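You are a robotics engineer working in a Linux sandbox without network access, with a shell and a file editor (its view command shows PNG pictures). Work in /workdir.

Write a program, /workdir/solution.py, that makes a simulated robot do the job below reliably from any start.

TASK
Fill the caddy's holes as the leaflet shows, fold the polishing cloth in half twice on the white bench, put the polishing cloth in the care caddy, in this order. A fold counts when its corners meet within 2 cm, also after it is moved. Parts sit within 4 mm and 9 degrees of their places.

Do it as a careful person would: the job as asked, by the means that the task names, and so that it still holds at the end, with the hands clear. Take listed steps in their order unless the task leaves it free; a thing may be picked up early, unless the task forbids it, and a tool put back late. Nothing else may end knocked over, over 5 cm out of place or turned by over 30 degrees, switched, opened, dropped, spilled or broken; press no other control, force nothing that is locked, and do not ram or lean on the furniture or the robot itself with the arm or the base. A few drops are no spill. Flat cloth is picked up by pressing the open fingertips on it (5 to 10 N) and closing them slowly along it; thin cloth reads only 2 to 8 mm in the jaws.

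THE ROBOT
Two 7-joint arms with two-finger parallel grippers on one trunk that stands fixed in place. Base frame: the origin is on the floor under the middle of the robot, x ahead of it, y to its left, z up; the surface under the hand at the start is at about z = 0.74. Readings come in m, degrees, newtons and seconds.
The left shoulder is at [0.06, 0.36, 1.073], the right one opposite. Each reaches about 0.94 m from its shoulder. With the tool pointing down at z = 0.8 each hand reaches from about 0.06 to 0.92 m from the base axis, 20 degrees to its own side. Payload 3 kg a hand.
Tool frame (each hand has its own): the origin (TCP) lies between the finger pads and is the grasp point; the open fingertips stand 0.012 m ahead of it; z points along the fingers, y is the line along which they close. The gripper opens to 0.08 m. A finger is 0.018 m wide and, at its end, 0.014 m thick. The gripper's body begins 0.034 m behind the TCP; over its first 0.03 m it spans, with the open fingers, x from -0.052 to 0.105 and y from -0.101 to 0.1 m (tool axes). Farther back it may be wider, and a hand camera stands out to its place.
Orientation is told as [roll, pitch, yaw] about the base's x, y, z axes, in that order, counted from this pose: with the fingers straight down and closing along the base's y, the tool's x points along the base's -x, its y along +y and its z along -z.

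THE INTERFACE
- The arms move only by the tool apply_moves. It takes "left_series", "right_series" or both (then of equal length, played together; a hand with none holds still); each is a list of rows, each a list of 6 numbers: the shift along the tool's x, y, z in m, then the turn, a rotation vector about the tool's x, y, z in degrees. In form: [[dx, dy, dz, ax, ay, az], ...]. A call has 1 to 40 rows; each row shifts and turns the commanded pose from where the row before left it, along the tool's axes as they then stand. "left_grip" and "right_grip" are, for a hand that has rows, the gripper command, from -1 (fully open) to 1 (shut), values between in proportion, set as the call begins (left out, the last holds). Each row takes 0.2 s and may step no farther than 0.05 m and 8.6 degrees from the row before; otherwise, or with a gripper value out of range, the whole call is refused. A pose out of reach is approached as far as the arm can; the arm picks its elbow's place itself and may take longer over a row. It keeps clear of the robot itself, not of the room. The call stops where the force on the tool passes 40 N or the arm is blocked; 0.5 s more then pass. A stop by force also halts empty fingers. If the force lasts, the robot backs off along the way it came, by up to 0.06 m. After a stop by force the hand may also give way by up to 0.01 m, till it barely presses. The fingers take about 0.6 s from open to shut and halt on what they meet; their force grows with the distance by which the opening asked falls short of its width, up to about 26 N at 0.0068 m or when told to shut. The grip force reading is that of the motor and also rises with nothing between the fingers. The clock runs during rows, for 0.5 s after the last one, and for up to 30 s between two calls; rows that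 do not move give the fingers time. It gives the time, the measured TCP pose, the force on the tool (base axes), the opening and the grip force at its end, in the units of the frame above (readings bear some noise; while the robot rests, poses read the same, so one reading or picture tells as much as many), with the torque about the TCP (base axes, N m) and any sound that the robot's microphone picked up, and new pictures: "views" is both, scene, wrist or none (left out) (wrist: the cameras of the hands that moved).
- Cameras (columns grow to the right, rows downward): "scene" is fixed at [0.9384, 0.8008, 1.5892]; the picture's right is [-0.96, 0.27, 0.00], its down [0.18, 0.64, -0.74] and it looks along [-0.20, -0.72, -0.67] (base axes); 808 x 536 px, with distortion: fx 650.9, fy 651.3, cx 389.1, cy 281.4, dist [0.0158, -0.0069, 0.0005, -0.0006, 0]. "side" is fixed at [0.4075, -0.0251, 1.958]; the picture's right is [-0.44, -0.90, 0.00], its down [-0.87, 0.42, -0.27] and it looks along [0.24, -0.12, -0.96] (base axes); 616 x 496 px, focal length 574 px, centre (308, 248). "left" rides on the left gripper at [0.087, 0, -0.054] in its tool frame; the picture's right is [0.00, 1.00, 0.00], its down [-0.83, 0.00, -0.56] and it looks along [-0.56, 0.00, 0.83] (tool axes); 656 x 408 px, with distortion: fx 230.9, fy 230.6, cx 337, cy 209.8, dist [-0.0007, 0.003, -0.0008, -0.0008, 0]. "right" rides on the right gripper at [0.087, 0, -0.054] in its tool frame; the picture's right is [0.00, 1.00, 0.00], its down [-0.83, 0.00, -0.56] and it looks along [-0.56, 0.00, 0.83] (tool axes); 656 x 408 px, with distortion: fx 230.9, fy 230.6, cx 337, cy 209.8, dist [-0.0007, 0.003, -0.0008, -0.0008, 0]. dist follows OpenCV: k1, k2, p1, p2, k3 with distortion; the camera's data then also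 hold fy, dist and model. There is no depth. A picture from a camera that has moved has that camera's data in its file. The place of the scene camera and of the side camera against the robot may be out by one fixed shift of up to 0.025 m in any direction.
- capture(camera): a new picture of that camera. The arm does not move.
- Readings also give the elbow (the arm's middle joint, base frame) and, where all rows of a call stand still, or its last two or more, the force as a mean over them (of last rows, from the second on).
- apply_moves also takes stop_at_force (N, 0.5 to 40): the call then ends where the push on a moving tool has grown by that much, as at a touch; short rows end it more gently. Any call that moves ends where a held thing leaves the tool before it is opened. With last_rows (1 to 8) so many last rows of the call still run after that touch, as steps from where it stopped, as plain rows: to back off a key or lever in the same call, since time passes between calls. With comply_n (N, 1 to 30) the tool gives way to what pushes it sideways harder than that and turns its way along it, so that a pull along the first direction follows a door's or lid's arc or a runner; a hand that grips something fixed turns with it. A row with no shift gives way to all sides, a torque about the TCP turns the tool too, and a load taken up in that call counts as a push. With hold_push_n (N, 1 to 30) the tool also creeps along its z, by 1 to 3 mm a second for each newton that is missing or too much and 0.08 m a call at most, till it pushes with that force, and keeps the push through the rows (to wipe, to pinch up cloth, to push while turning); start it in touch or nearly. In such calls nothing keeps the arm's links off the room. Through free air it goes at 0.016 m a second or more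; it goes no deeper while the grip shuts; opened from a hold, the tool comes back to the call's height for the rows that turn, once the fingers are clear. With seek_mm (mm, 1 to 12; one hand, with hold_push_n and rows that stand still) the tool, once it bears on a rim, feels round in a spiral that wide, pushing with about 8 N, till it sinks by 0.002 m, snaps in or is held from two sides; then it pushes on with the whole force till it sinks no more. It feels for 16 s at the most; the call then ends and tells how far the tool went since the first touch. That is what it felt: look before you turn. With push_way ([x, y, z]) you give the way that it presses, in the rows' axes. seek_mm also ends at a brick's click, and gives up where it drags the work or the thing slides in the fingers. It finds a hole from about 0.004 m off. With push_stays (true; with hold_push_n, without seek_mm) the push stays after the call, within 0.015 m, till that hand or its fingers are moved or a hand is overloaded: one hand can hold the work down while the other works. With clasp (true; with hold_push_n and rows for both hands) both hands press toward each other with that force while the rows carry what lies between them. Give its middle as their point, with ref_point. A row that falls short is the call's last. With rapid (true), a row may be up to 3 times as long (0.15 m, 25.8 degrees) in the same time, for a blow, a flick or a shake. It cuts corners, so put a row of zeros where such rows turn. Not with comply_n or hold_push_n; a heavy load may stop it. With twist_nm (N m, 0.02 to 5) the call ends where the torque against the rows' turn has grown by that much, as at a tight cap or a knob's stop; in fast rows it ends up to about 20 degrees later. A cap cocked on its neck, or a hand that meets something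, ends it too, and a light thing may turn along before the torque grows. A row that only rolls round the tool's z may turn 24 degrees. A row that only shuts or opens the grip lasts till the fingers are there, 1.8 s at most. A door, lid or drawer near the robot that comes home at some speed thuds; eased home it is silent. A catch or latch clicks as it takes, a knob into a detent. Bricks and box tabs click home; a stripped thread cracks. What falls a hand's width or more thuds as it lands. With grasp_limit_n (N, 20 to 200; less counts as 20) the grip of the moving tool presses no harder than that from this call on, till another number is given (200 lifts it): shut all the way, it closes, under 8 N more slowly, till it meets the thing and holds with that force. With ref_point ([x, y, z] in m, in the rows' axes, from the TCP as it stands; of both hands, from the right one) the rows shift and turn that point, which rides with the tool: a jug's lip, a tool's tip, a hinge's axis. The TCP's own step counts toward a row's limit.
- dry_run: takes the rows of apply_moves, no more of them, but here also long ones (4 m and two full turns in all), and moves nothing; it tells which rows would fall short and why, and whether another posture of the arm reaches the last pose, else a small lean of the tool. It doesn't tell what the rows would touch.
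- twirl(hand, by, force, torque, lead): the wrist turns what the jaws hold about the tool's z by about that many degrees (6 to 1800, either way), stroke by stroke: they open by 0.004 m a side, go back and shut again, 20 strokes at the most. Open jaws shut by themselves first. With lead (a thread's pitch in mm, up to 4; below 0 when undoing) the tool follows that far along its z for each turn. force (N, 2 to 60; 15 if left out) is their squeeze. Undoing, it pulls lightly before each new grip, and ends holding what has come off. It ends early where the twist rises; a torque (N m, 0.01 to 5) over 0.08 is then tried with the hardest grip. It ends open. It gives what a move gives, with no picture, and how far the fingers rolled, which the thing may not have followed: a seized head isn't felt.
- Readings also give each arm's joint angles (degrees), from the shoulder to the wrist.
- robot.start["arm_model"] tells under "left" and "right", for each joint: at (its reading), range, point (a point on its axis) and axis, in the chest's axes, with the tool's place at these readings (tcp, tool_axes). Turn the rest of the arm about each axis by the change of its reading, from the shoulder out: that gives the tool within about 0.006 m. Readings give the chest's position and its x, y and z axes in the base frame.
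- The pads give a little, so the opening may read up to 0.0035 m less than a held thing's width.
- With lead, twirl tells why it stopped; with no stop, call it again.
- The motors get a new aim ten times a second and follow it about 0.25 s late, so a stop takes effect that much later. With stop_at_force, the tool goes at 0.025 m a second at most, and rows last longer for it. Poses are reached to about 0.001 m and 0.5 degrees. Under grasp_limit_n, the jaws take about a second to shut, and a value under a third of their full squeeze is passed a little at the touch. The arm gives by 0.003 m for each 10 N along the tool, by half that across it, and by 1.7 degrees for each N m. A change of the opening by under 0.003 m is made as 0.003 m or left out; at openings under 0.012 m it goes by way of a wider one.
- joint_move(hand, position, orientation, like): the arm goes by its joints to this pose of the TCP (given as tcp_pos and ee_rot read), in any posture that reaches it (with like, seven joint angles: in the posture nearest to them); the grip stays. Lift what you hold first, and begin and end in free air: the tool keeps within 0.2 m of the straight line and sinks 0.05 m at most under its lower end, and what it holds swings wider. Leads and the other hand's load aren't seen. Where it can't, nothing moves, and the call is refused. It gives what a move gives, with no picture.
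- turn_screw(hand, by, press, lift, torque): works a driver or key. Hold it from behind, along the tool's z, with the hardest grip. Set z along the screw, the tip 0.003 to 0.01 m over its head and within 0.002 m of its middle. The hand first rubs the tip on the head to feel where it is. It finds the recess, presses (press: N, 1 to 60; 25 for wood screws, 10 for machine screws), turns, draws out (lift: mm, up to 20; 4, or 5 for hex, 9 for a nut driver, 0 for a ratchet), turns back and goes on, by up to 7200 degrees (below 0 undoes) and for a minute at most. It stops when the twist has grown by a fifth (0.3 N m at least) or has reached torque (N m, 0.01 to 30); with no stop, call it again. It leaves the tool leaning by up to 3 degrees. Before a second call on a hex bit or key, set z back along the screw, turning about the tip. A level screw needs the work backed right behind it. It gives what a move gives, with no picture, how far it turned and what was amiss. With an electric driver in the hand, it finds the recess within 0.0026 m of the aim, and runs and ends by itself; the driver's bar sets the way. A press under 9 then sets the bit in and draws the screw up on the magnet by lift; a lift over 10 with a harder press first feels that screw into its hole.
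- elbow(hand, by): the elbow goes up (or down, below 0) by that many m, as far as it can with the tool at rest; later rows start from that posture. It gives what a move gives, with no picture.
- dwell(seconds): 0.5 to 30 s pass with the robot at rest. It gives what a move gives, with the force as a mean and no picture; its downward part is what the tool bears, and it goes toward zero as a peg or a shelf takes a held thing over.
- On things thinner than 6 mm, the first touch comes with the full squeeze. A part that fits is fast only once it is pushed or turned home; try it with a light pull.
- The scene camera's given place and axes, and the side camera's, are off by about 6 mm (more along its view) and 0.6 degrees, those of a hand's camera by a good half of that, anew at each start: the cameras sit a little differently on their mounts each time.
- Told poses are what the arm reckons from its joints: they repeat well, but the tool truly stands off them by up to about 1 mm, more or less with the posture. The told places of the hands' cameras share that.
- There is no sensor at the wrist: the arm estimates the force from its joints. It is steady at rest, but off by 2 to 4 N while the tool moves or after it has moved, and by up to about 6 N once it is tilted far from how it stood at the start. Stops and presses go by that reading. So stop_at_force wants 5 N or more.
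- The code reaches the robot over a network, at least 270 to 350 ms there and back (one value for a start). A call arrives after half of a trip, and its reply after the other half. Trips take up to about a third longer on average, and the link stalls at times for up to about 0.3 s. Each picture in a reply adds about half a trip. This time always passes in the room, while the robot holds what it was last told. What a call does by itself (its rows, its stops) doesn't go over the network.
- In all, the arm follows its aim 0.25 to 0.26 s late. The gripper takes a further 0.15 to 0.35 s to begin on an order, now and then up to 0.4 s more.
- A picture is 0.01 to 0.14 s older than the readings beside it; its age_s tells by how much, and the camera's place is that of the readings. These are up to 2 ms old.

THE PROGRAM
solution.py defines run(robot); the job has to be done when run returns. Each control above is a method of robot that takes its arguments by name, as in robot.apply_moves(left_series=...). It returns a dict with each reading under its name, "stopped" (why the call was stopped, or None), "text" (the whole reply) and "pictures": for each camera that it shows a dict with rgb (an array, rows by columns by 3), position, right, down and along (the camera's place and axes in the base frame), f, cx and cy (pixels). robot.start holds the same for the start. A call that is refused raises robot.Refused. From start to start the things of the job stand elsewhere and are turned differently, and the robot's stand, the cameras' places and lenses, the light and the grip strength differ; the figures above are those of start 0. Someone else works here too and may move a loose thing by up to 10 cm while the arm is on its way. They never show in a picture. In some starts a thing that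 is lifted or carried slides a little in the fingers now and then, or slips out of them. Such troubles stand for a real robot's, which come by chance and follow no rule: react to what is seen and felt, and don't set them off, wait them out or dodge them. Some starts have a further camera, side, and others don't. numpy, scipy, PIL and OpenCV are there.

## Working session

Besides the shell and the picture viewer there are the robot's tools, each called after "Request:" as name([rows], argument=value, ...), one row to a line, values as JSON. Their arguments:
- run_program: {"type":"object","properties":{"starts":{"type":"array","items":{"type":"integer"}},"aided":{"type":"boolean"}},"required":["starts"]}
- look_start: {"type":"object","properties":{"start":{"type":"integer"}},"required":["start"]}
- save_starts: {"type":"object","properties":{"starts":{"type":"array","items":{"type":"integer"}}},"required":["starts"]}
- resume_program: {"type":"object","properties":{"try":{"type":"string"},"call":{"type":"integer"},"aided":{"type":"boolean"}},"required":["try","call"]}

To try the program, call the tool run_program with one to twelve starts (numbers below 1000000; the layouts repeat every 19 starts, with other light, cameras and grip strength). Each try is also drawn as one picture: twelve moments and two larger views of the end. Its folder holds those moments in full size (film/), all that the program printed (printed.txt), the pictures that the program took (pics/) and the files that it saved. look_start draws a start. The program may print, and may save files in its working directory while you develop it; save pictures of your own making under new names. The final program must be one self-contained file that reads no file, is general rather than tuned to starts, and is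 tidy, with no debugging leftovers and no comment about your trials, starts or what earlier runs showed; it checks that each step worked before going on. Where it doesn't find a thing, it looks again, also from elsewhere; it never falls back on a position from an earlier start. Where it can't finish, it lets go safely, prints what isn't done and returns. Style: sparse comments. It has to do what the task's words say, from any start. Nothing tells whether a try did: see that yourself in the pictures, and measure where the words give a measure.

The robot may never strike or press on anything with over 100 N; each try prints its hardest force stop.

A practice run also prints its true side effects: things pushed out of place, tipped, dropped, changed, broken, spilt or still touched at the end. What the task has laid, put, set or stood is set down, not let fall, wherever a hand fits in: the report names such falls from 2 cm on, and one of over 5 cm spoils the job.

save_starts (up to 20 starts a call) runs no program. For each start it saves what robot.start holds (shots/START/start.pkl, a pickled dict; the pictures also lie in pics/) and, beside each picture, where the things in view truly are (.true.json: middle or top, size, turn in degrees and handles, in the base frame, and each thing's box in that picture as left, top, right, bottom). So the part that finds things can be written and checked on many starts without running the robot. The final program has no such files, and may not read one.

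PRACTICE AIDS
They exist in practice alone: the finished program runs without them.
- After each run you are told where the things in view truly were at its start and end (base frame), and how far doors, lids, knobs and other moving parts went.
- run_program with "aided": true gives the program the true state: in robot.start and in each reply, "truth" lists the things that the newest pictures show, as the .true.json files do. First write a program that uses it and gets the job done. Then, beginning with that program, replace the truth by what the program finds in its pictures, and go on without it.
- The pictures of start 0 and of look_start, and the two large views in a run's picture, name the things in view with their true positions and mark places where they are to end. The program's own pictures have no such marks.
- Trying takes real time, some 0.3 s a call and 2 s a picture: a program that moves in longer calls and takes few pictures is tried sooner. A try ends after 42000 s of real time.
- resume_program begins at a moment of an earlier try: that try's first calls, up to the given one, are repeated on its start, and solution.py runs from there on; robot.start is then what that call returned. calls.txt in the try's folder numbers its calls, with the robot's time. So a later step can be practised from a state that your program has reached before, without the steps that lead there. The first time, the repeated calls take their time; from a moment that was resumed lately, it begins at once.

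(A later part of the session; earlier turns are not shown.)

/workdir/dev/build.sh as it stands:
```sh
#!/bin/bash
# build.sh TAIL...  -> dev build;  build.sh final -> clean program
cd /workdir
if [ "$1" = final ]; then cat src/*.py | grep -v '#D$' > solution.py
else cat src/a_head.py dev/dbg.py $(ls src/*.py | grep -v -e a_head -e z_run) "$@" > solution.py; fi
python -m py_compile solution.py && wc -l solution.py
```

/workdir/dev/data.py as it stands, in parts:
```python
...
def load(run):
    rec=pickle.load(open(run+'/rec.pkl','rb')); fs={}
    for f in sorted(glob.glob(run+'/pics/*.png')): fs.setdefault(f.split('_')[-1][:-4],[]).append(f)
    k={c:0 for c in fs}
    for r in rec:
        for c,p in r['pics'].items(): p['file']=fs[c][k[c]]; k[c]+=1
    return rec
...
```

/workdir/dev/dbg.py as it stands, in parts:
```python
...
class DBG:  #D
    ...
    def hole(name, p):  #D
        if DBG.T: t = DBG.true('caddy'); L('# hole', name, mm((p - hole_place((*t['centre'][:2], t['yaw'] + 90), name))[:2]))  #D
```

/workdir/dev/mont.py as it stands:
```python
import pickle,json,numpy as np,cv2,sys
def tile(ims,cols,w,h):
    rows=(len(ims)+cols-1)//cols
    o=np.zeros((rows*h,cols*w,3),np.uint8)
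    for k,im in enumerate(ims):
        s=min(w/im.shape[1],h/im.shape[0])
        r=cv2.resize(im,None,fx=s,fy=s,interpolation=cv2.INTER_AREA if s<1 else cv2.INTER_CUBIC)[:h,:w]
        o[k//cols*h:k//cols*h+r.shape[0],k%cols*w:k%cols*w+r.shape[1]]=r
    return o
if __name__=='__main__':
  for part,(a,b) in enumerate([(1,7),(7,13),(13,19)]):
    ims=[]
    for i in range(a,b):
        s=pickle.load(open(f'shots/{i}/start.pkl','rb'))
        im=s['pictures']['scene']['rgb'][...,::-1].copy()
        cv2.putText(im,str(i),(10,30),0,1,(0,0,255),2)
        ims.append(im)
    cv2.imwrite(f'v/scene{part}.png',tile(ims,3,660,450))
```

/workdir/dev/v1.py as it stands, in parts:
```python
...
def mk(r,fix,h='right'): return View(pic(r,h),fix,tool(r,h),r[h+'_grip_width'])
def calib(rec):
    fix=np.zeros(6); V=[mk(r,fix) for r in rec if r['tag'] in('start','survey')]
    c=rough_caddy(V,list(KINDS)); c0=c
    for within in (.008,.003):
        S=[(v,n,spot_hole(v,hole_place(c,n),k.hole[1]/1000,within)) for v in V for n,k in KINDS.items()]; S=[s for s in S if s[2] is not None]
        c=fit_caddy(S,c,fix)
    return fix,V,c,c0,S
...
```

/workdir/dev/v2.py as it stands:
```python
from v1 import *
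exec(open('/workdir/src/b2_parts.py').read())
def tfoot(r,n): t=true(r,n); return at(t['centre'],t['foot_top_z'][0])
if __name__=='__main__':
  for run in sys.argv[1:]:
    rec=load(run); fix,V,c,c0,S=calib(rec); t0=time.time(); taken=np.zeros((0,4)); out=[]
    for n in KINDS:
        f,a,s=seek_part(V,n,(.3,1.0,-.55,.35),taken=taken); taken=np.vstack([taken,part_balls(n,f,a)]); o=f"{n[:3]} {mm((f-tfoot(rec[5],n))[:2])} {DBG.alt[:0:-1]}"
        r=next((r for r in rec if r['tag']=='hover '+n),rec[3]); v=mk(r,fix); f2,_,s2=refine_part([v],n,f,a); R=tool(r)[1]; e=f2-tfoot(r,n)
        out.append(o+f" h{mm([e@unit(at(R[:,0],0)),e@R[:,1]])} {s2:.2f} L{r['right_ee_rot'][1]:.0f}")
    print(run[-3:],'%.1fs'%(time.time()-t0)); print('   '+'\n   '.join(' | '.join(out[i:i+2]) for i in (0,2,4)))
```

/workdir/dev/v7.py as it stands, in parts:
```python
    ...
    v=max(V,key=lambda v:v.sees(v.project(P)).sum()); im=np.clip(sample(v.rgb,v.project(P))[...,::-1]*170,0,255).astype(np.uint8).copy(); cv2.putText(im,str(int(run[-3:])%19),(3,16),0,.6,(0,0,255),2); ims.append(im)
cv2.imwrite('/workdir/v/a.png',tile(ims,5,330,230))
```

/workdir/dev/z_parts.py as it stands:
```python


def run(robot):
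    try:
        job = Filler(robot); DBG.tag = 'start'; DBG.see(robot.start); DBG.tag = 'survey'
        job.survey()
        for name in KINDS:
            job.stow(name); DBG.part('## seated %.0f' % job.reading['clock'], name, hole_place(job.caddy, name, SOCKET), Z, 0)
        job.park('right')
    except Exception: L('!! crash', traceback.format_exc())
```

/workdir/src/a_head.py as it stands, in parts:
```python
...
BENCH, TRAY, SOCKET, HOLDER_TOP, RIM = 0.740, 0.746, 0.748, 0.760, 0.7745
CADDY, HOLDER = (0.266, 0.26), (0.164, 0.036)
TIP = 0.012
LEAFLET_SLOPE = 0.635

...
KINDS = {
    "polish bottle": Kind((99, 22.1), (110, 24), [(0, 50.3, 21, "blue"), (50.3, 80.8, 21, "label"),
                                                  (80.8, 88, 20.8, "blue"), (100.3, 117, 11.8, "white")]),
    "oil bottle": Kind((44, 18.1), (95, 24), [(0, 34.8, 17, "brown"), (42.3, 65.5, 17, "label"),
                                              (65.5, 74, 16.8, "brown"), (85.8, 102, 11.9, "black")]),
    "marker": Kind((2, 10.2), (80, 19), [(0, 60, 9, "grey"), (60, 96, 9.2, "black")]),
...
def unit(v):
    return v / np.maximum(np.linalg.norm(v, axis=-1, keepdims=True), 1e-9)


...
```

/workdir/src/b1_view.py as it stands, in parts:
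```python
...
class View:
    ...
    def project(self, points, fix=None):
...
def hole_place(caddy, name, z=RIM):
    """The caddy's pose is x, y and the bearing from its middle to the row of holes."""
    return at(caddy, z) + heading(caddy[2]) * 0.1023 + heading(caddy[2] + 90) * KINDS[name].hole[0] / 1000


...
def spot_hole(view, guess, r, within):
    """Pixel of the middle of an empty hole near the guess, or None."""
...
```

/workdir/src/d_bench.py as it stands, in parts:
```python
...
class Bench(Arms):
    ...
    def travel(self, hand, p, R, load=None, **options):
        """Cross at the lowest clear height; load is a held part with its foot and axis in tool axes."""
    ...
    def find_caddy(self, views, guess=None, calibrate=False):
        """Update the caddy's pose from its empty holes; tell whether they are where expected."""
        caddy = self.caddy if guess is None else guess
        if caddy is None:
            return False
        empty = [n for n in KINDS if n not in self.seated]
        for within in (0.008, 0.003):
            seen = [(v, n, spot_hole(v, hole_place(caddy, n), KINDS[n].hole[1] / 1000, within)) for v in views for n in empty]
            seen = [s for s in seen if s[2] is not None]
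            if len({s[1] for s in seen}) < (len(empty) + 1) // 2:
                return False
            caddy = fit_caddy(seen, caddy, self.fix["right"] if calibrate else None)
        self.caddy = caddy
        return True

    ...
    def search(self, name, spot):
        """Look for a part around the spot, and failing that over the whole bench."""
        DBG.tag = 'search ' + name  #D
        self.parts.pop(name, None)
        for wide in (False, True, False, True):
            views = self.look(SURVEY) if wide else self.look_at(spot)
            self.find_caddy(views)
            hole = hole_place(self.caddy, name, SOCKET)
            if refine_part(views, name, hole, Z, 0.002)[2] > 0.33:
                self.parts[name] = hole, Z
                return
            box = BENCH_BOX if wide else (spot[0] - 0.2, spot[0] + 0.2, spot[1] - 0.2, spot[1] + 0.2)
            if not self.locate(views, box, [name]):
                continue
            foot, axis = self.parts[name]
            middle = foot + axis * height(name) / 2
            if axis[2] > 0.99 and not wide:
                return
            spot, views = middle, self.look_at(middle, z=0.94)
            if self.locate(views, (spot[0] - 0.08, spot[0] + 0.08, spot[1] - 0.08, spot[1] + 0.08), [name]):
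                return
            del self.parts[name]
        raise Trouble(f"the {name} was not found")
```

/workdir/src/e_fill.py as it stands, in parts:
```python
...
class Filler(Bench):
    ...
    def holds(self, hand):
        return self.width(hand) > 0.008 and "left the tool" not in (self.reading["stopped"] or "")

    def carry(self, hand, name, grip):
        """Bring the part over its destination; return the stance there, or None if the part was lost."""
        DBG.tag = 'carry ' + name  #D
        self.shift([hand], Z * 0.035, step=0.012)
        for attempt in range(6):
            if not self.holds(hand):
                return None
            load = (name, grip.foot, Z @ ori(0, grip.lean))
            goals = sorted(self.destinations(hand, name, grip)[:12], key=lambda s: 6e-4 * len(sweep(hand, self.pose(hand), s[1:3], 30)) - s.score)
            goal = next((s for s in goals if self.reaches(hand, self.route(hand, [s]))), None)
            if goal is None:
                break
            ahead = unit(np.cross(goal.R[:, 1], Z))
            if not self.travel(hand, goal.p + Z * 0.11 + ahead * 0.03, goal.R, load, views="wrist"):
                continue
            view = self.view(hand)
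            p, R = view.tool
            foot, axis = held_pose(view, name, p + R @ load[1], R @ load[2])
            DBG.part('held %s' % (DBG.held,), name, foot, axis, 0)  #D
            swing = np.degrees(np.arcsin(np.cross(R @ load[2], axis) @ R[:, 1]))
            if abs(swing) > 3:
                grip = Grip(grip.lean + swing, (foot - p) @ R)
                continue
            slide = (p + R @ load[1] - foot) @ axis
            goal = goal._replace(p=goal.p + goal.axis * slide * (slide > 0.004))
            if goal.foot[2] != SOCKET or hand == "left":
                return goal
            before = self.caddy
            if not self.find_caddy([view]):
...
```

```bash
cd /workdir; for s in 209 225; do grep -h -e '^#' -e '!!' runs/021_start$s/log.txt | sed 's/np.float64//g' | cut -c1-170; echo; done
```

```text
# locate polish bottle ([0.2, -0.0, 0.5], 0) 1.0 0.83
# locate oil bottle ([0.1, -0.6, 0.0], 0) 1.0 0.77
# locate marker ([1.1, 0.1, 0.0], 0) 1.0 0.68
# locate brush ([1.0, 0.1, 0.1], 0) 1.0 0.68
# locate red crayon ([-0.1, -0.2, 0.0], 0) 1.0 0.81
# locate yellow crayon ([0.7, -0.8, 0.0], 0) 1.0 0.76
# plan polish bottle right 24 0.049 0.049 [ 0.5519 -0.1644  0.748 ]
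# hover polish bottle ([0.8, 2.1, 0.5], 0) 1.0 0.55
# held (3.0, (0.0), 0, 0.83, 0.54) polish bottle ([0.9, 2.3, 0.5], 1) 1.0 0
# hole polish bottle [1.0, 1.0]
  in polish bottle r [0.5541, -0.164, 0.8614] [0.1, -24.1, 56.3] F [-0.8, -1.7, 0.3] w 0.0234 67.5 J [-15, 19, 38, 141, 34, 5, -70] !! stopped in row 12 (right hand): the
# probe polish bottle 0 0 3.4
# ## seated 70 polish bottle ([1.2, 2.6, 0.5], 0) 1.0 0
# plan oil bottle right 24 0.047 0.049 [ 0.6078 -0.1697  0.748 ]
# hover oil bottle ([1.5, 1.5, 0.0], 0) 1.0 0.56
# held (0.0, (0.0), 0, 0.59, 0.59) oil bottle ([-2.0, 1.1, 0.2], 0) 1.0 0
# held (0.0, (0.0), 0, 0.59, 0.59) oil bottle ([-1.4, 0.7, -0.1], 0) 1.0 0
# hole oil bottle [-0.1, 1.1]
  in oil bottle r [0.6063, -0.1698, 0.8696] [-0.1, -24.1, 164.2] F [0.3, -2.0, -0.3] w 0.0234 136.1 J [-19, 39, 40, 103, -11, 67, -140] !! stopped in row 4 (right hand): 
# probe oil bottle 0 0 26.6
  in oil bottle r [0.6045, -0.1694, 0.8434] [0.1, -23.9, 163.9] F [-0.4, -2.4, -1.8] w 0.0234 141.9 J [-18, 41, 38, 103, -13, 64, -139] !! stopped in row 13 (right hand):
# probe oil bottle 2.5 0 0.4
# ## seated 145 oil bottle ([0.7, 0.0, 0.0], 0) 1.0 0
# plan marker right -24 0.049 0.046 [ 0.6484 -0.175   0.748 ]
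# hover marker ([0.6, 0.3, 0.0], 0) 1.0 0.53
# held (0.0, (-2.3), 0, 0.74, 0.64) marker ([0.7, 0.7, 0.3], 0) 1.0 0
# hole marker [0.2, 0.9]
  in marker r [0.6493, -0.1753, 0.828] [0.0, 24.1, -7.6] F [-0.9, -1.2, -0.9] w 0.0175 170.4 J [8, 43, 8, 90, 4, 70, 21] !! stopped in row 12 (right hand): the force on t
# probe marker 0 0 -0.0
# ## seated 173 marker ([-1.3, 0.7, 0.0], 0) 1.0 0
# plan brush right -24 0.049 0.047 [ 0.6844 -0.1798  0.748 ]
# hover brush ([1.0, 1.1, 0.1], 0) 1.0 0.55
# held (0.0, (0.0), 0, 0.65, 0.65) brush ([0.9, 0.5, 0.2], 0) 1.0 0
# hole brush [-0.0, 1.3]
  in brush r [0.6845, -0.1795, 0.8249] [-0.1, 23.8, -8.9] F [-1.6, -1.8, -1.0] w 0.0144 194.8 J [8, 49, 7, 79, 4, 74, 21] !! stopped in row 12 (right hand): the force on 
# probe brush 0 0 -0.1
# ## seated 198 brush ([1.2, 0.7, 0.1], 0) 1.0 0
# no reach right -36
# plan red crayon right 32 0.029 0.023 [ 0.7199 -0.1836  0.748 ]
# hover red crayon ([0.4, -1.2, 0.0], 0) 1.0 0.65
# held (-2.0, (0.0), 0, 0.72, 0.59) red crayon ([-1.4, 1.0, 0.3], 0) 1.0 0
# held (-2.0, (0.0), 0, 0.73, 0.58) red crayon ([-1.5, 0.6, 0.4], 0) 1.0 0
# hole red crayon [0.1, 1.0]
  in red crayon r [0.72, -0.1847, 0.798] [-0.2, -32.0, 160.3] F [-0.3, -2.0, 0.6] w 0.0199 273.3 J [-13, 76, 49, 53, -29, 92, -137] !! stopped in row 12 (right hand): the
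# probe red crayon 0 0 -1.0
# ## seated 277 red crayon ([-0.9, 2.0, 0.0], 0) 1.0 0
# plan yellow crayon right 12 0.049 0.042 [ 0.7578 -0.1882  0.748 ]
# hover yellow crayon ([0.9, -1.3, 0.0], 0) 1.0 0.66
# held (-1.0, (0.0), 0, 0.55, 0.51) yellow crayon ([-1.7, 1.8, 0.2], 0) 1.0 0
# hole yellow crayon [-0.7, 1.8]
  in yellow crayon r [0.7577, -0.1875, 0.7988] [0.1, -12.3, 148.6] F [-0.1, -0.5, 0.2] w 0.0191 311.2 J [-12, 63, 37, 70, -27, 65, -125] !! stopped in row 12 (right hand)
# probe yellow crayon 0 0 -0.2
# ## seated 314 yellow crayon ([-2.0, 1.2, 0.0], 0) 1.0 0

# locate polish bottle ([-1.0, 0.2, 0.5], 0) 1.0 0.81
# locate oil bottle ([-0.5, -0.2, 0.0], 0) 1.0 0.72
# locate marker ([0.3, -0.0, 0.0], 0) 1.0 0.66
# locate brush ([-0.9, -0.2, 0.1], 0) 1.0 0.67
# locate red crayon ([0.0, 0.3, 0.0], 0) 1.0 0.76
# locate yellow crayon ([-0.8, 0.0, 0.0], 0) 1.0 0.74
# plan polish bottle right -36 0.049 0.049 [ 0.6033 -0.3158  0.748 ]
# hover polish bottle ([-0.4, 0.9, 0.5], 0) 1.0 0.44
# held (3.0, (-4.6), 0, 0.64, 0.45) polish bottle ([2.7, 0.6, 0.7], 1) 1.0 0
# held (0.0, (0.0), 0, 0.63, 0.63) polish bottle ([2.4, -1.3, -0.3], 4) 1.0 0
# hole polish bottle [-1.3, 0.9]
  in polish bottle r [0.6033, -0.3159, 0.8886] [-0.3, 40.7, -30.4] F [0.1, 0.0, -0.4] w 0.0232 72.5 J [16, 36, -22, 96, 28, 90, 14] !! stopped in row 4 (right hand): the 
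# probe polish bottle 0 0 27.6
  in polish bottle r [0.605, -0.3169, 0.8885] [0.2, 40.4, -30.1] F [0.4, -1.2, -0.3] w 0.0232 76.5 J [16, 36, -22, 96, 28, 90, 14] !! stopped in row 5 (right hand): the f
# probe polish bottle 2.5 0 27.5
  in polish bottle r [0.6016, -0.3152, 0.8887] [0.1, 40.5, -30.1] F [0.3, -0.4, -0.8] w 0.0232 80.4 J [16, 36, -22, 96, 28, 90, 14] !! stopped in row 4 (right hand): the 
# probe polish bottle -2.5 0 27.7
  in polish bottle r [0.6049, -0.3138, 0.8888] [0.1, 40.5, -30.1] F [0.3, -0.8, -1.1] w 0.0232 84.3 J [16, 36, -21, 96, 28, 90, 14] !! stopped in row 4 (right hand): the 
# probe polish bottle 0 2.5 27.8
  in polish bottle r [0.6023, -0.3176, 0.8886] [0.4, 40.9, -30.0] F [0.3, -0.7, -0.5] w 0.0232 88.4 J [16, 36, -21, 96, 28, 90, 14] !! stopped in row 4 (right hand): the 
# probe polish bottle 0 -2.5 27.6
  in polish bottle r [0.6078, -0.3148, 0.8886] [0.1, 40.4, -30.7] F [0.0, -0.3, -0.7] w 0.0232 92.6 J [15, 37, -21, 95, 28, 90, 15] !! stopped in row 5 (right hand): the 
# probe polish bottle 2.6 2.6 27.6
  in polish bottle r [0.5998, -0.3165, 0.8889] [0.0, 40.5, -30.2] F [-0.1, -0.7, -0.1] w 0.0232 96.8 J [16, 36, -21, 97, 28, 89, 14] !! stopped in row 4 (right hand): the
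# probe polish bottle -2.6 -2.6 27.9
  in polish bottle r [0.6047, -0.3192, 0.8883] [-0.1, 40.4, -30.3] F [-1.3, 0.1, -1.3] w 0.0232 101.1 J [15, 36, -21, 96, 27, 90, 14] !! stopped in row 5 (right hand): th
# probe polish bottle 2.6 -2.6 27.3
  in polish bottle r [0.602, -0.3122, 0.889] [0.0, 40.5, -30.3] F [0.9, -0.4, 0.0] w 0.0232 105.2 J [15, 36, -20, 96, 28, 89, 15] !! stopped in row 4 (right hand): the fo
# probe polish bottle -2.6 2.6 28.0
  in polish bottle r [0.6077, -0.3191, 0.8621] [-0.1, 40.4, -30.3] F [-0.3, -1.2, -0.8] w 0.0232 111.1 J [14, 39, -20, 95, 28, 88, 14] !! stopped in row 13 (right hand): 
# probe polish bottle 5 0 1.1
# ## seated 114 polish bottle ([1.2, 0.2, 0.5], 0) 1.0 0
# plan oil bottle right -48 0.036 0.049 [ 0.5947 -0.2615  0.748 ]
# hover oil bottle ([0.8, -0.5, 0.0], 0) 1.0 0.51
# held (2.0, (0.0), 0, 0.61, 0.59) oil bottle ([0.0, 0.1, -2.1], 0) 1.0 0
# held (2.0, (0.0), 0, 0.63, 0.61) oil bottle ([-0.7, 0.9, -2.5], 0) 1.0 0
# hole oil bottle [-0.1, 0.8]
  in oil bottle r [0.5953, -0.2618, 0.8429] [0.2, 48.1, 95.3] F [1.6, 0.5, 0.8] w 0.0232 181.9 J [66, 41, -46, 118, -22, 50, -54] !! stopped in row 12 (right hand): the f
# probe oil bottle 0 0 -0.1
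# ## seated 185 oil bottle ([-1.3, 0.3, 0.0], 0) 1.0 0
# plan marker right 12 0.049 0.047 [ 0.5882 -0.2202  0.748 ]
# hover marker ([0.4, -0.1, 0.0], 0) 1.0 0.57
# held (0.0, (0.0), 0, 0.75, 0.75) marker ([-0.7, 0.3, -0.3], 1) 1.0 0
# hole marker [-0.8, 0.2]
  in marker r [0.5886, -0.2204, 0.8278] [-0.2, -12.2, -80.2] F [-0.3, 0.5, 0.3] w 0.018 211.7 J [78, 46, -59, 124, 43, 41, 71] !! stopped in row 13 (right hand): the forc
# probe marker 0 0 -0.2
# ## seated 215 marker ([-0.6, 0.2, 0.0], 0) 1.0 0
# plan brush right 12 0.049 0.048 [ 0.583  -0.1852  0.748 ]
# hover brush ([-0.7, 0.4, 0.1], 0) 1.0 0.58
# held (1.0, (-1.1), 0, 0.71, 0.67) brush ([-0.1, 0.2, -1.3], 1) 1.0 0
# hole brush [-0.7, 0.1]
  in brush r [0.5829, -0.1844, 0.8251] [-0.1, -11.7, -76.6] F [0.5, 0.3, 1.2] w 0.0144 238.8 J [79, 45, -57, 123, 41, 40, 72] !! stopped in row 13 (right hand): the force
# probe brush 0 0 0.1
# ## seated 242 brush ([-0.1, -1.3, 0.1], 0) 1.0 0
# plan red crayon right -36 0.049 0.04 [ 0.5775 -0.1497  0.748 ]
# hover red crayon ([-0.3, -0.4, 0.0], 0) 1.0 0.56
# held (2.0, (0.0), 0, 0.49, 0.44) red crayon ([-0.7, 0.2, -2.4], 0) 1.0 0
# hole red crayon [-1.0, 0.4]
  in red crayon r [0.5771, -0.1497, 0.7991] [0.2, 36.0, 117.2] F [1.8, 0.0, 0.2] w 0.0192 273.0 J [72, 41, -42, 122, -17, 32, -66] !! stopped in row 12 (right hand): the 
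# probe red crayon 0 0 0.1
# ## seated 277 red crayon ([-1.0, 0.5, 0.0], 0) 1.0 0
# plan yellow crayon right 12 0.045 0.042 [ 0.5712 -0.1119  0.748 ]
# hover yellow crayon ([-0.4, 1.5, 0.0], 0) 1.0 0.53
# held (-1.0, (0.0), 0, 0.53, 0.52) yellow crayon ([0.1, -0.6, -0.1], 0) 1.0 0
# hole yellow crayon [-0.3, 0.0]
  in yellow crayon r [0.5715, -0.1124, 0.7983] [0.0, -11.8, -69.1] F [-0.2, 0.2, 1.2] w 0.02 304.6 J [86, 53, -57, 118, 50, 43, 68] !! stopped in row 12 (right hand): the
# probe yellow crayon 0 0 -0.7
# ## seated 308 yellow crayon ([-0.2, -1.3, 0.0], 0) 1.0 0
```

```bash
cd /workdir; ls -l --time-style=full-iso runs/021_start209/pics/*.png | awk '{print substr($7,1,8), substr($9,24)}' | tr '\n' ' '; echo; ls -l --time-style=full-iso runs/021_start209/ | awk '{print substr($7,1,8), $9}'; head -30 runs/021_start209/calls.txt | cut -c1-110; ls -l --time-style=full-iso runs/020_start200/pics/*.png | awk '{print substr($7,1,8)}' | sed -n '1p;$p'
```

```text
00:00:00 000_left.png 00:00:00 000_right.png 00:00:00 000_scene.png 00:00:00 000_side.png 00:00:00 003_right.png 00:00:00 005_right.png 00:00:00 006_right.png 00:00:00 008_right.png 00:00:00 009_right.png 00:00:00 013_right.png 00:00:00 020_right.png 00:00:00 027_right.png 00:00:00 029_right.png 00:00:00 036_right.png 00:00:00 039_right.png 00:00:00 041_right.png 00:00:00 042_right.png 00:00:00 045_right.png 00:00:00 047_right.png 00:00:00 049_right.png 00:00:00 050_right.png 00:00:00 062_right.png 00:00:00 064_right.png 00:00:00 070_right.png 00:00:00 077_right.png 00:00:00 079_right.png 00:00:00 085_right.png 00:00:00 091_right.png 00:00:00 095_right.png 00:00:00 101_right.png 00:00:00 103_right.png 00:00:00 105_right.png 00:00:00 106_right.png 00:00:00 108_right.png 00:00:00 110_right.png 00:00:00 112_right.png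 00:00:00 114_right.png 00:00:00 115_right.png 00:00:00 122_right.png 00:00:00 124_right.png 00:00:00 130_right.png 00:00:00 136_right.png 
 
00:00:00 calls.txt
00:03:02 film
00:00:00 film.png
00:02:32 log.txt
00:02:10 pics
23:41:03 printed.txt
00:02:10 rec.pkl
23:41:02 solution.py
1 1.0 s apply_moves
2 4.3 s apply_moves
3 7.9 s apply_moves
4 11.7 s apply_moves
5 15.2 s apply_moves
6 19.4 s apply_moves
7 23.2 s apply_moves
8 45.0 s dry_run
9 50.1 s apply_moves
10 53.6 s apply_moves
11 55.0 s apply_moves
12 56.5 s apply_moves
13 56.8 s dry_run
14 60.3 s apply_moves
15 62.6 s apply_moves
16 64.2 s apply_moves
17 67.5 s apply_moves
18 68.9 s apply_moves
19 70.2 s apply_moves
20 71.4 s dry_run
21 75.1 s apply_moves
22 78.5 s apply_moves
23 80.5 s apply_moves
24 81.9 s apply_moves
25 82.3 s dry_run
26 88.5 s apply_moves
27 90.2 s apply_moves
28 97.8 s apply_moves
29 102.0 s apply_moves
30 106.3 s apply_moves
00:00:00
00:00:00
```

```bash
cd /workdir/dev; cat > v10.py <<'EOF'
from v2 import *
from mont import tile
ims=[]
for run in sys.argv[1:]:
    rec=load(run); fix,V,c,c0,S=calib(rec); done=set()
    for r in rec:
        if r['tag'].startswith('carry') and 'right' in r['pics'] and r['tag'] not in done:
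            done.add(r['tag']); n=r['tag'][6:]; v=mk(r,fix); empty=list(KINDS)[list(KINDS).index(n):]
            S=[spot_hole(v,hole_place(c,m),KINDS[m].hole[1]/1000,.008) for m in empty]; print(run[-3:],n,[int(s is not None) for s in S])
            im=np.clip(v.rgb[...,::-1]*170,0,255).astype(np.uint8).copy()
            for m,s in zip(empty,S): cv2.circle(im,tuple(v.project(hole_place(c,m)).astype(int)),3,(0,255,0) if s is not None else (0,0,255),-1)
            ims.append(im)
cv2.imwrite('/workdir/v/a.png',tile(ims,4,400,250))
EOF
python v10.py ../runs/021_*
```

```text
209 polish bottle [0, 1, 1, 1, 1, 1]
209 oil bottle [0, 0, 0, 0, 0]
209 marker [1, 1, 0, 0]
209 brush [1, 1, 0]
209 red crayon [0, 0]
209 yellow crayon [1]
225 polish bottle [1, 1, 1, 1, 1, 1]
225 oil bottle [0, 0, 0, 0, 0]
225 marker [1, 1, 0, 0]
225 brush [1, 1, 0]
225 red crayon [1, 0]
225 yellow crayon [1]
```

View /workdir/v/a.png

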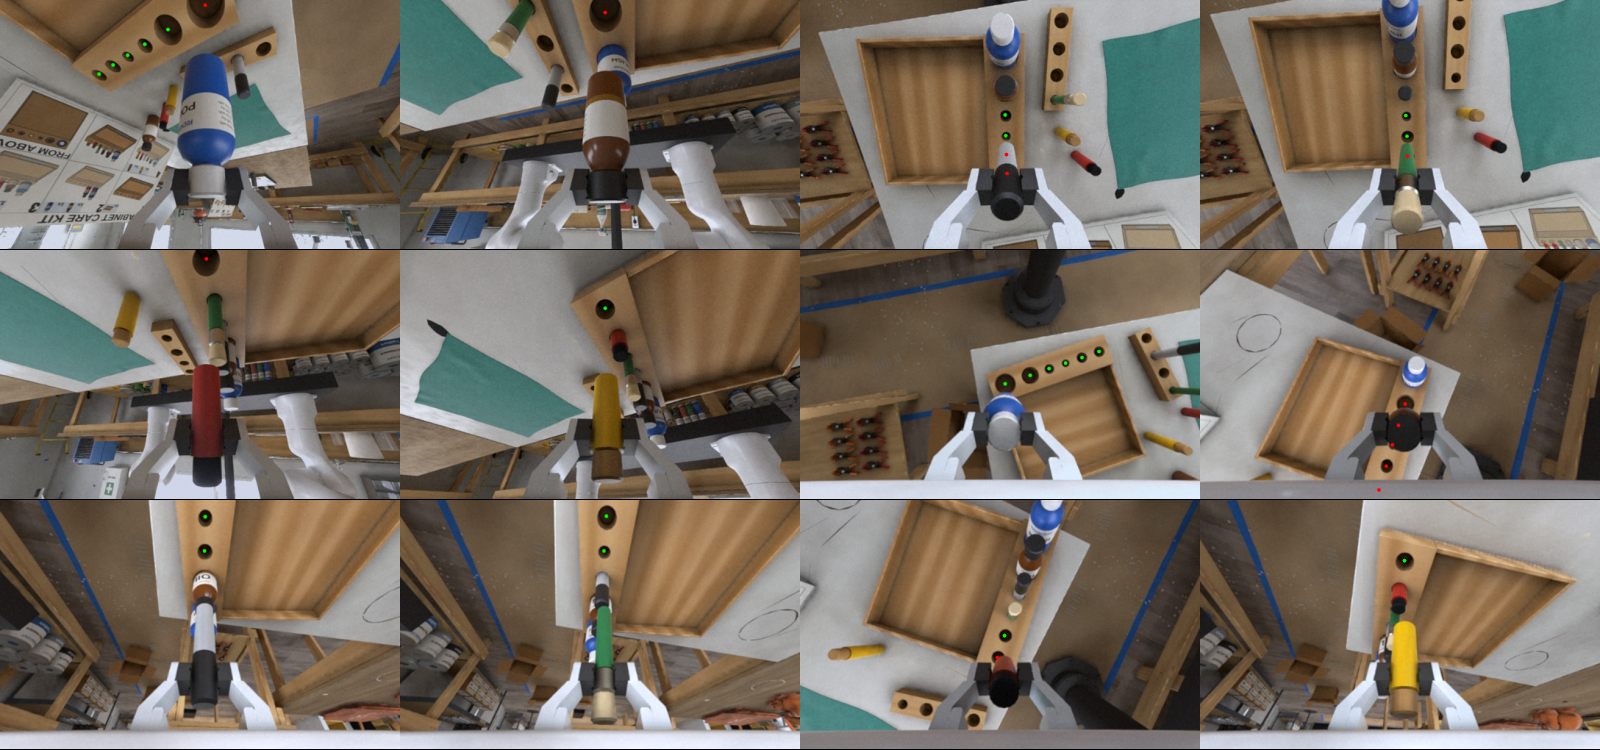

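```bash
cd /workdir; python - <<'EOF'
s=open('src/e_fill.py').read()
s=s.replace("""            ahead = unit(np.cross(goal.R[:, 1], Z))
            if not self.travel(hand, goal.p + Z * 0.11 + ahead * 0.03, goal.R, load, views="wrist"):
                continue
""","""            eye = goal.p + Z * 0.11 + goal.R @ CAMERA
            ahead, slant = np.cross(goal.R[:, 1], Z), np.radians(10 + max(grip.lean, 0.65 * grip.lean))
            back = np.clip((eye - goal.foot) @ ahead + (eye[2] - RIM) * np.tan(slant), -0.1, 0.06)
            if not any(self.travel(hand, goal.p + Z * 0.11 - ahead * b, goal.R, load, views="wrist") or not self.holds(hand) for b in (back, 0)):
                continue
            if not self.holds(hand):
                return None
""")
s=s.replace("if abs(swing) > 3:","if abs(swing) > (3 if lying else 10):").replace("def carry(self, hand, name, grip):","def carry(self, hand, name, grip, lying):")
s=s.replace("""                del self.parts[name]
                for _ in range(3):
                    goal = self.carry(hand, name, grip)""","""                lying = self.parts.pop(name)[1][2] < 0.99
                for _ in range(3):
                    goal = self.carry(hand, name, grip, lying)""")
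open('src/e_fill.py','w').write(s)
s=open('src/d_bench.py').read()
s=s.replace("if len({s[1] for s in seen}) < (len(empty) + 1) // 2:","if len({s[1] for s in seen}) < (1 if len(views) == 1 else (len(empty) + 1) // 2):")
open('src/d_bench.py','w').write(s)
s=open('src/a_head.py').read()
s=s.replace("TIP = 0.012\n","TIP, CAMERA = 0.012, np.array([0.087, 0, -0.054])\n")
open('src/a_head.py','w').write(s)
EOF
for d in runs/017_*; do echo $d; grep -h -e '^#' -e '^!!' -e '^{' $d/log.txt | cut -c1-150 | sed 's/, /,/g'; done | head -120
```

```text
runs/017_start1
{'al': -12,'v': 0.02,'pin': 0.024,'ln': 10,'rho': 5,'uf': 0.228,'v2': 0.018,'land': 30,'off': 0.04,'in': 0.002}
# held [2.0,2.0]
## fold1 [[0,0,0],[-300,-2,-10],[-303,-6,-10],[-12,-1,2]] 0.755 0.53 D 304
## fold1 over [13,17] [-10,-10] [98,95]
# held [1.6,2.0] 25 [22,28]
## hang [[-26,4,10],[-30,1,309],[-30,-2,316],[-21,6,17]]
## out [[-20,3,-12],[-14,10,-10]]
## laid [[-26,-7,-6],[1,3,24],[-3,0,30],[-19,0,-6]]
## fold2 [[-21,-7,-19],[-13,3,-8],[-16,-2,-5],[-15,0,-17]] 0.765 D 17
# held [3.1] [[-18,-46,14],[-10,-41,13],[-9,-45,18],[-19,-38,2]] D 20
## hung [[-14,-47,9],[-1,-42,3],[0,-47,7],[-10,-42,0]] D 15
## down [[0,0,0],[8,4,0],[8,0,3],[-8,10,-8]] D 21
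## moved [[0,0,0],[12,4,2],[12,0,3],[5,7,0]] 0.774 0.27 D 13
runs/017_start101
{'al': 0,'v': 0.017,'pin': 0.042,'ln': 10,'rho': 5,'uf': 0.228,'v2': 0.018,'land': 30,'off': 0.025,'in': 0.005}
# held [1.9,1.9]
## fold1 [[0,0,0],[-299,-2,-12],[-304,-5,-13],[-7,0,1]] 0.755 0.53 D 304
## fold1 over [9,14] [-12,-13] [-18,-21]
# held [2.3,2.3] 22 [18,27]
## hang [[-20,-10,9],[-30,4,312],[-30,2,321],[-16,-12,23]]
## out [[-22,5,-16],[-7,3,-7]]
## laid [[-16,-7,-42],[-2,5,23],[-7,3,32],[-9,-7,-27]]
## fold2 [[-10,-9,-45],[-10,-2,-9],[-13,0,-7],[-6,-8,-29]] 0.763 D 39
# held [2.1] [[-17,-34,-51],[-11,-25,5],[-7,-23,15],[-12,-33,-36]] D 68
## hung [[-1,-70,-298],[-3,-25,-1],[2,-22,4],[-1,-54,-295]] D 306
## down [[0,0,0],[-74,103,12],[-69,100,19],[13,5,12]] D 131
## moved [[0,0,0],[-79,103,-5],[-69,97,3],[13,5,12]] 0.785 0.27 D 135
runs/017_start20
{'al': -12,'v': 0.02,'pin': 0.024,'ln': 10,'rho': 5,'uf': 0.222,'v2': 0.024,'land': 30,'off': 0.015,'in': 0.002}
# held [2.2,1.9]
## fold1 [[0,0,0],[-300,-1,-11],[-305,-5,-12],[-7,1,1]] 0.755 0.53 D 305
## fold1 over [14,19] [-11,-12] [99,96]
# held [0.0,2.2] 24 [23,32]
runs/017_start25
{'al': -12,'v': 0.02,'pin': 0.024,'ln': 10,'rho': 5,'uf': 0.222,'v2': 0.024,'land': 30,'off': 0.015,'in': 0.002}
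# held [1.9,2.2]
## fold1 [[0,0,0],[-302,-3,-9],[-306,-7,-9],[-6,1,1]] 0.755 0.53 D 306
## fold1 over [13,18] [-9,-9] [23,20]
# held [1.9,2.7] 20 [18,28]
## hang [[-25,-5,11],[-30,3,313],[-30,1,323],[-18,-8,23]]
## out [[-10,7,-54],[-6,-7,-39]]
## laid [[-14,4,-73],[-8,2,21],[-13,0,31],[-1,-10,-57]]
## fold2 [[-1,2,-78],[-12,4,-27],[-16,4,-27],[6,-14,-59]] 0.764 D 53
runs/017_start39
{'al': -12,'v': 0.02,'pin': 0.024,'ln': 5,'rho': 5,'uf': 0.228,'v2': 0.018,'land': 10,'off': 0.07,'in': 0.002}
# held [1.8,1.8]
## fold1 [[0,0,0],[-301,-2,-9],[-306,-6,-9],[-9,-1,1]] 0.755 0.53 D 306
## fold1 over [13,18] [-9,-9] [99,96]
# held [2.7,2.1] 23 [22,30]
## hang [[-30,-6,10],[-31,2,312],[-31,-1,321],[-23,-9,22]]
## out [[-22,8,-32],[-12,-7,-21]]
## laid [[-6,4,-59],[2,2,25],[1,0,33],[2,-11,-44]]
## fold2 [[-2,3,-61],[-14,8,-20],[-19,11,-22],[2,-13,-44]] 0.762 D 43
# held [2.4] [[-21,-81,-61],[-25,-66,-22],[-28,-58,-14],[-8,-94,-51]] D 55
## hung [[3,-64,-314],[-38,-45,-44],[-2,-74,-23],[37,-25,-285]] D 291
## down [[0,0,0],[-17,46,7],[-58,-6,0],[97,-16,0]] D 155
## moved [[0,0,0],[-16,48,2],[-49,-13,0],[97,-16,0]] 0.814 0.22 D 146
runs/017_start44
{'al': -12,'v': 0.02,'pin': 0.024,'ln': 5,'rho': 5,'uf': 0.228,'v2': 0.018,'land': 10,'off': 0.07,'in': 0.002}
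# held [3.8,1.9]
## fold1 [[0,0,0],[-301,26,-10],[-297,7,-11],[1,20,2]] 0.767 0.52 D 302
## fold1 over [16,16] [-10,-11] [46,27]
# held [1.9,1.9] 21 [18,20]
## hang [[-26,-41,17],[-32,0,316],[-34,-20,318],[-22,-33,16]]
## out [[-4,-36,-29],[-3,-28,-30]]
## laid [[5,2,-85],[0,1,26],[-3,-19,26],[11,9,-82]]
## fold2 [[-1,4,-90],[-17,3,-13],[-18,-14,-5],[5,11,-86]] 0.763 D 89
runs/017_start58
{'al': -6,'v': 0.018,'pin': 0.032,'ln': 10,'rho': 15,'uf': 0.228,'v2': 0.018,'land': 30,'off': 0.03,'in': 0.002}
# held [2.0,1.9]
## fold1 [[0,0,0],[-301,0,-9],[-303,-5,-8],[-11,0,2]] 0.755 0.52 D 303
## fold1 over [11,14] [-9,-8] [79,75]
# held [0.0,2.2] 23 [21,27]
runs/017_start6
{'al': -12,'v': 0.02,'pin': 0.024,'ln': 10,'rho': 5,'uf': 0.228,'v2': 0.018,'land': 30,'off': 0.04,'in': 0.002}
# held [1.6,2.0]
## fold1 [[0,0,0],[-302,-17,-5],[-314,-20,-9],[-13,-14,1]] 0.767 0.53 D 315
## fold1 over [6,18] [-5,-9] [20,20]
# held [1.6,1.6] 17 [-1,26]
## hang [[-41,113,-27],[-64,118,134],[-31,-1,328],[-18,-12,27]]
## out [[-41,117,-55],[-12,-10,-11]]
## laid [[-18,33,-165],[-18,86,-17],[-10,2,30],[7,-103,-2]]
## fold2 [[31,79,-741],[-1,201,-740],[-73,-14,-740],[77,-69,-740]] 0.054 D 281
runs/017_start63
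{'al': -6,'v': 0.018,'pin': 0.032,'ln': 10,'rho': 15,'uf': 0.228,'v2': 0.018,'land': 30,'off': 0.03,'in': 0.002}
# held [1.8,2.1]
## fold1 [[0,0,0],[-302,-5,-8],[-306,-8,-7],[-6,-4,1]] 0.754 0.52 D 306
## fold1 over [11,15] [-8,-7] [4,1]
# held [1.8,2.3] 19 [19,26]
## hang [[-51,18,15],[-32,3,315],[-33,0,321],[-23,21,22]]
## out [[-9,26,-3],[8,16,0]]
## laid [[-14,-3,-4],[-2,3,22],[-5,0,29],[10,-13,0]]
## fold2 [[-13,-3,-7],[-13,5,-6],[-18,1,-5],[10,-14,0]] 0.771 D 32
# held [3.1] [[-9,-38,7],[-6,-30,14],[-8,-34,20],[5,-49,-8]] D 34
## hung [[-6,-38,-1],[1,-30,3],[3,-34,8],[-57,-69,-224]] D 242
## down [[0,0,0],[1,4,7],[10,0,12],[56,-20,-18]] D 65
## moved [[0,0,0],[-1,1,0],[-3,-3,5],[71,-21,0]] 0.776 0.3 D 76
runs/017_start77
{'al': -12,'v': 0.02,'pin': 0.028,'ln': 10,'rho': 5,'uf': 0.234,'v2': 0.016,'land': 30,'off': 0.05,'in': 0.002}
# held [2.1,2.0]
## fold1 [[0,0,0],[-302,-2,-7],[-307,-5,-7],[-9,0,1]] 0.756 0.53 D 307
## fold1 over [12,17] [-7,-7] [99,97]
# held [3.2,2.7] 21 [17,26]
## hang [[-30,-13,11],[-32,2,314],[-32,1,323],[-24,-16,25]]
## out [[-21,-4,-13],[-8,-12,-6]]
## laid [[-20,-2,-41],[0,2,23],[-5,1,32],[-14,-4,-25]]
## fold2 [[-17,-2,-45],[-10,5,-6],[-12,7,-5],[-9,-4,-29]] 0.77 D 41
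# held [1.8] [[-21,-59,-52],[-17,-52,-11],[-15,-43,-8],[-15,-61,-37]] D 47
## hung [[-94,32,-392],[78,-23,-234],[-10,-48,-19],[79,-17,-304]] D 391
## down [[0,0,0],[134,-11,0],[3,-48,12],[142,-42,0]] D 148
## moved [[0,0,0],[134,-13,0],[0,-52,2],[144,-42,-1]] 0.811 0.28 D 151
runs/017_start82
{'al': -12,'v': 0.02,'pin': 0.028,'ln': 10,'rho': 5,'uf': 0.234,'v2': 0.016,'land': 30,'off': 0.05,'in': 0.002}
# held [1.8,2.1]
## fold1 [[0,0,0],[-298,2,-13],[-300,-4,-13],[-2,-4,1]] 0.754 0.54 D 300
## fold1 over [14,17] [-13,-13] [28,22]
# held [2.0,2.4] 24 [21,27]
## hang [[-26,2,10],[-30,0,312],[-30,-5,319],[-18,-5,18]]
## out [[-16,14,-8],[-3,-4,-2]]
```

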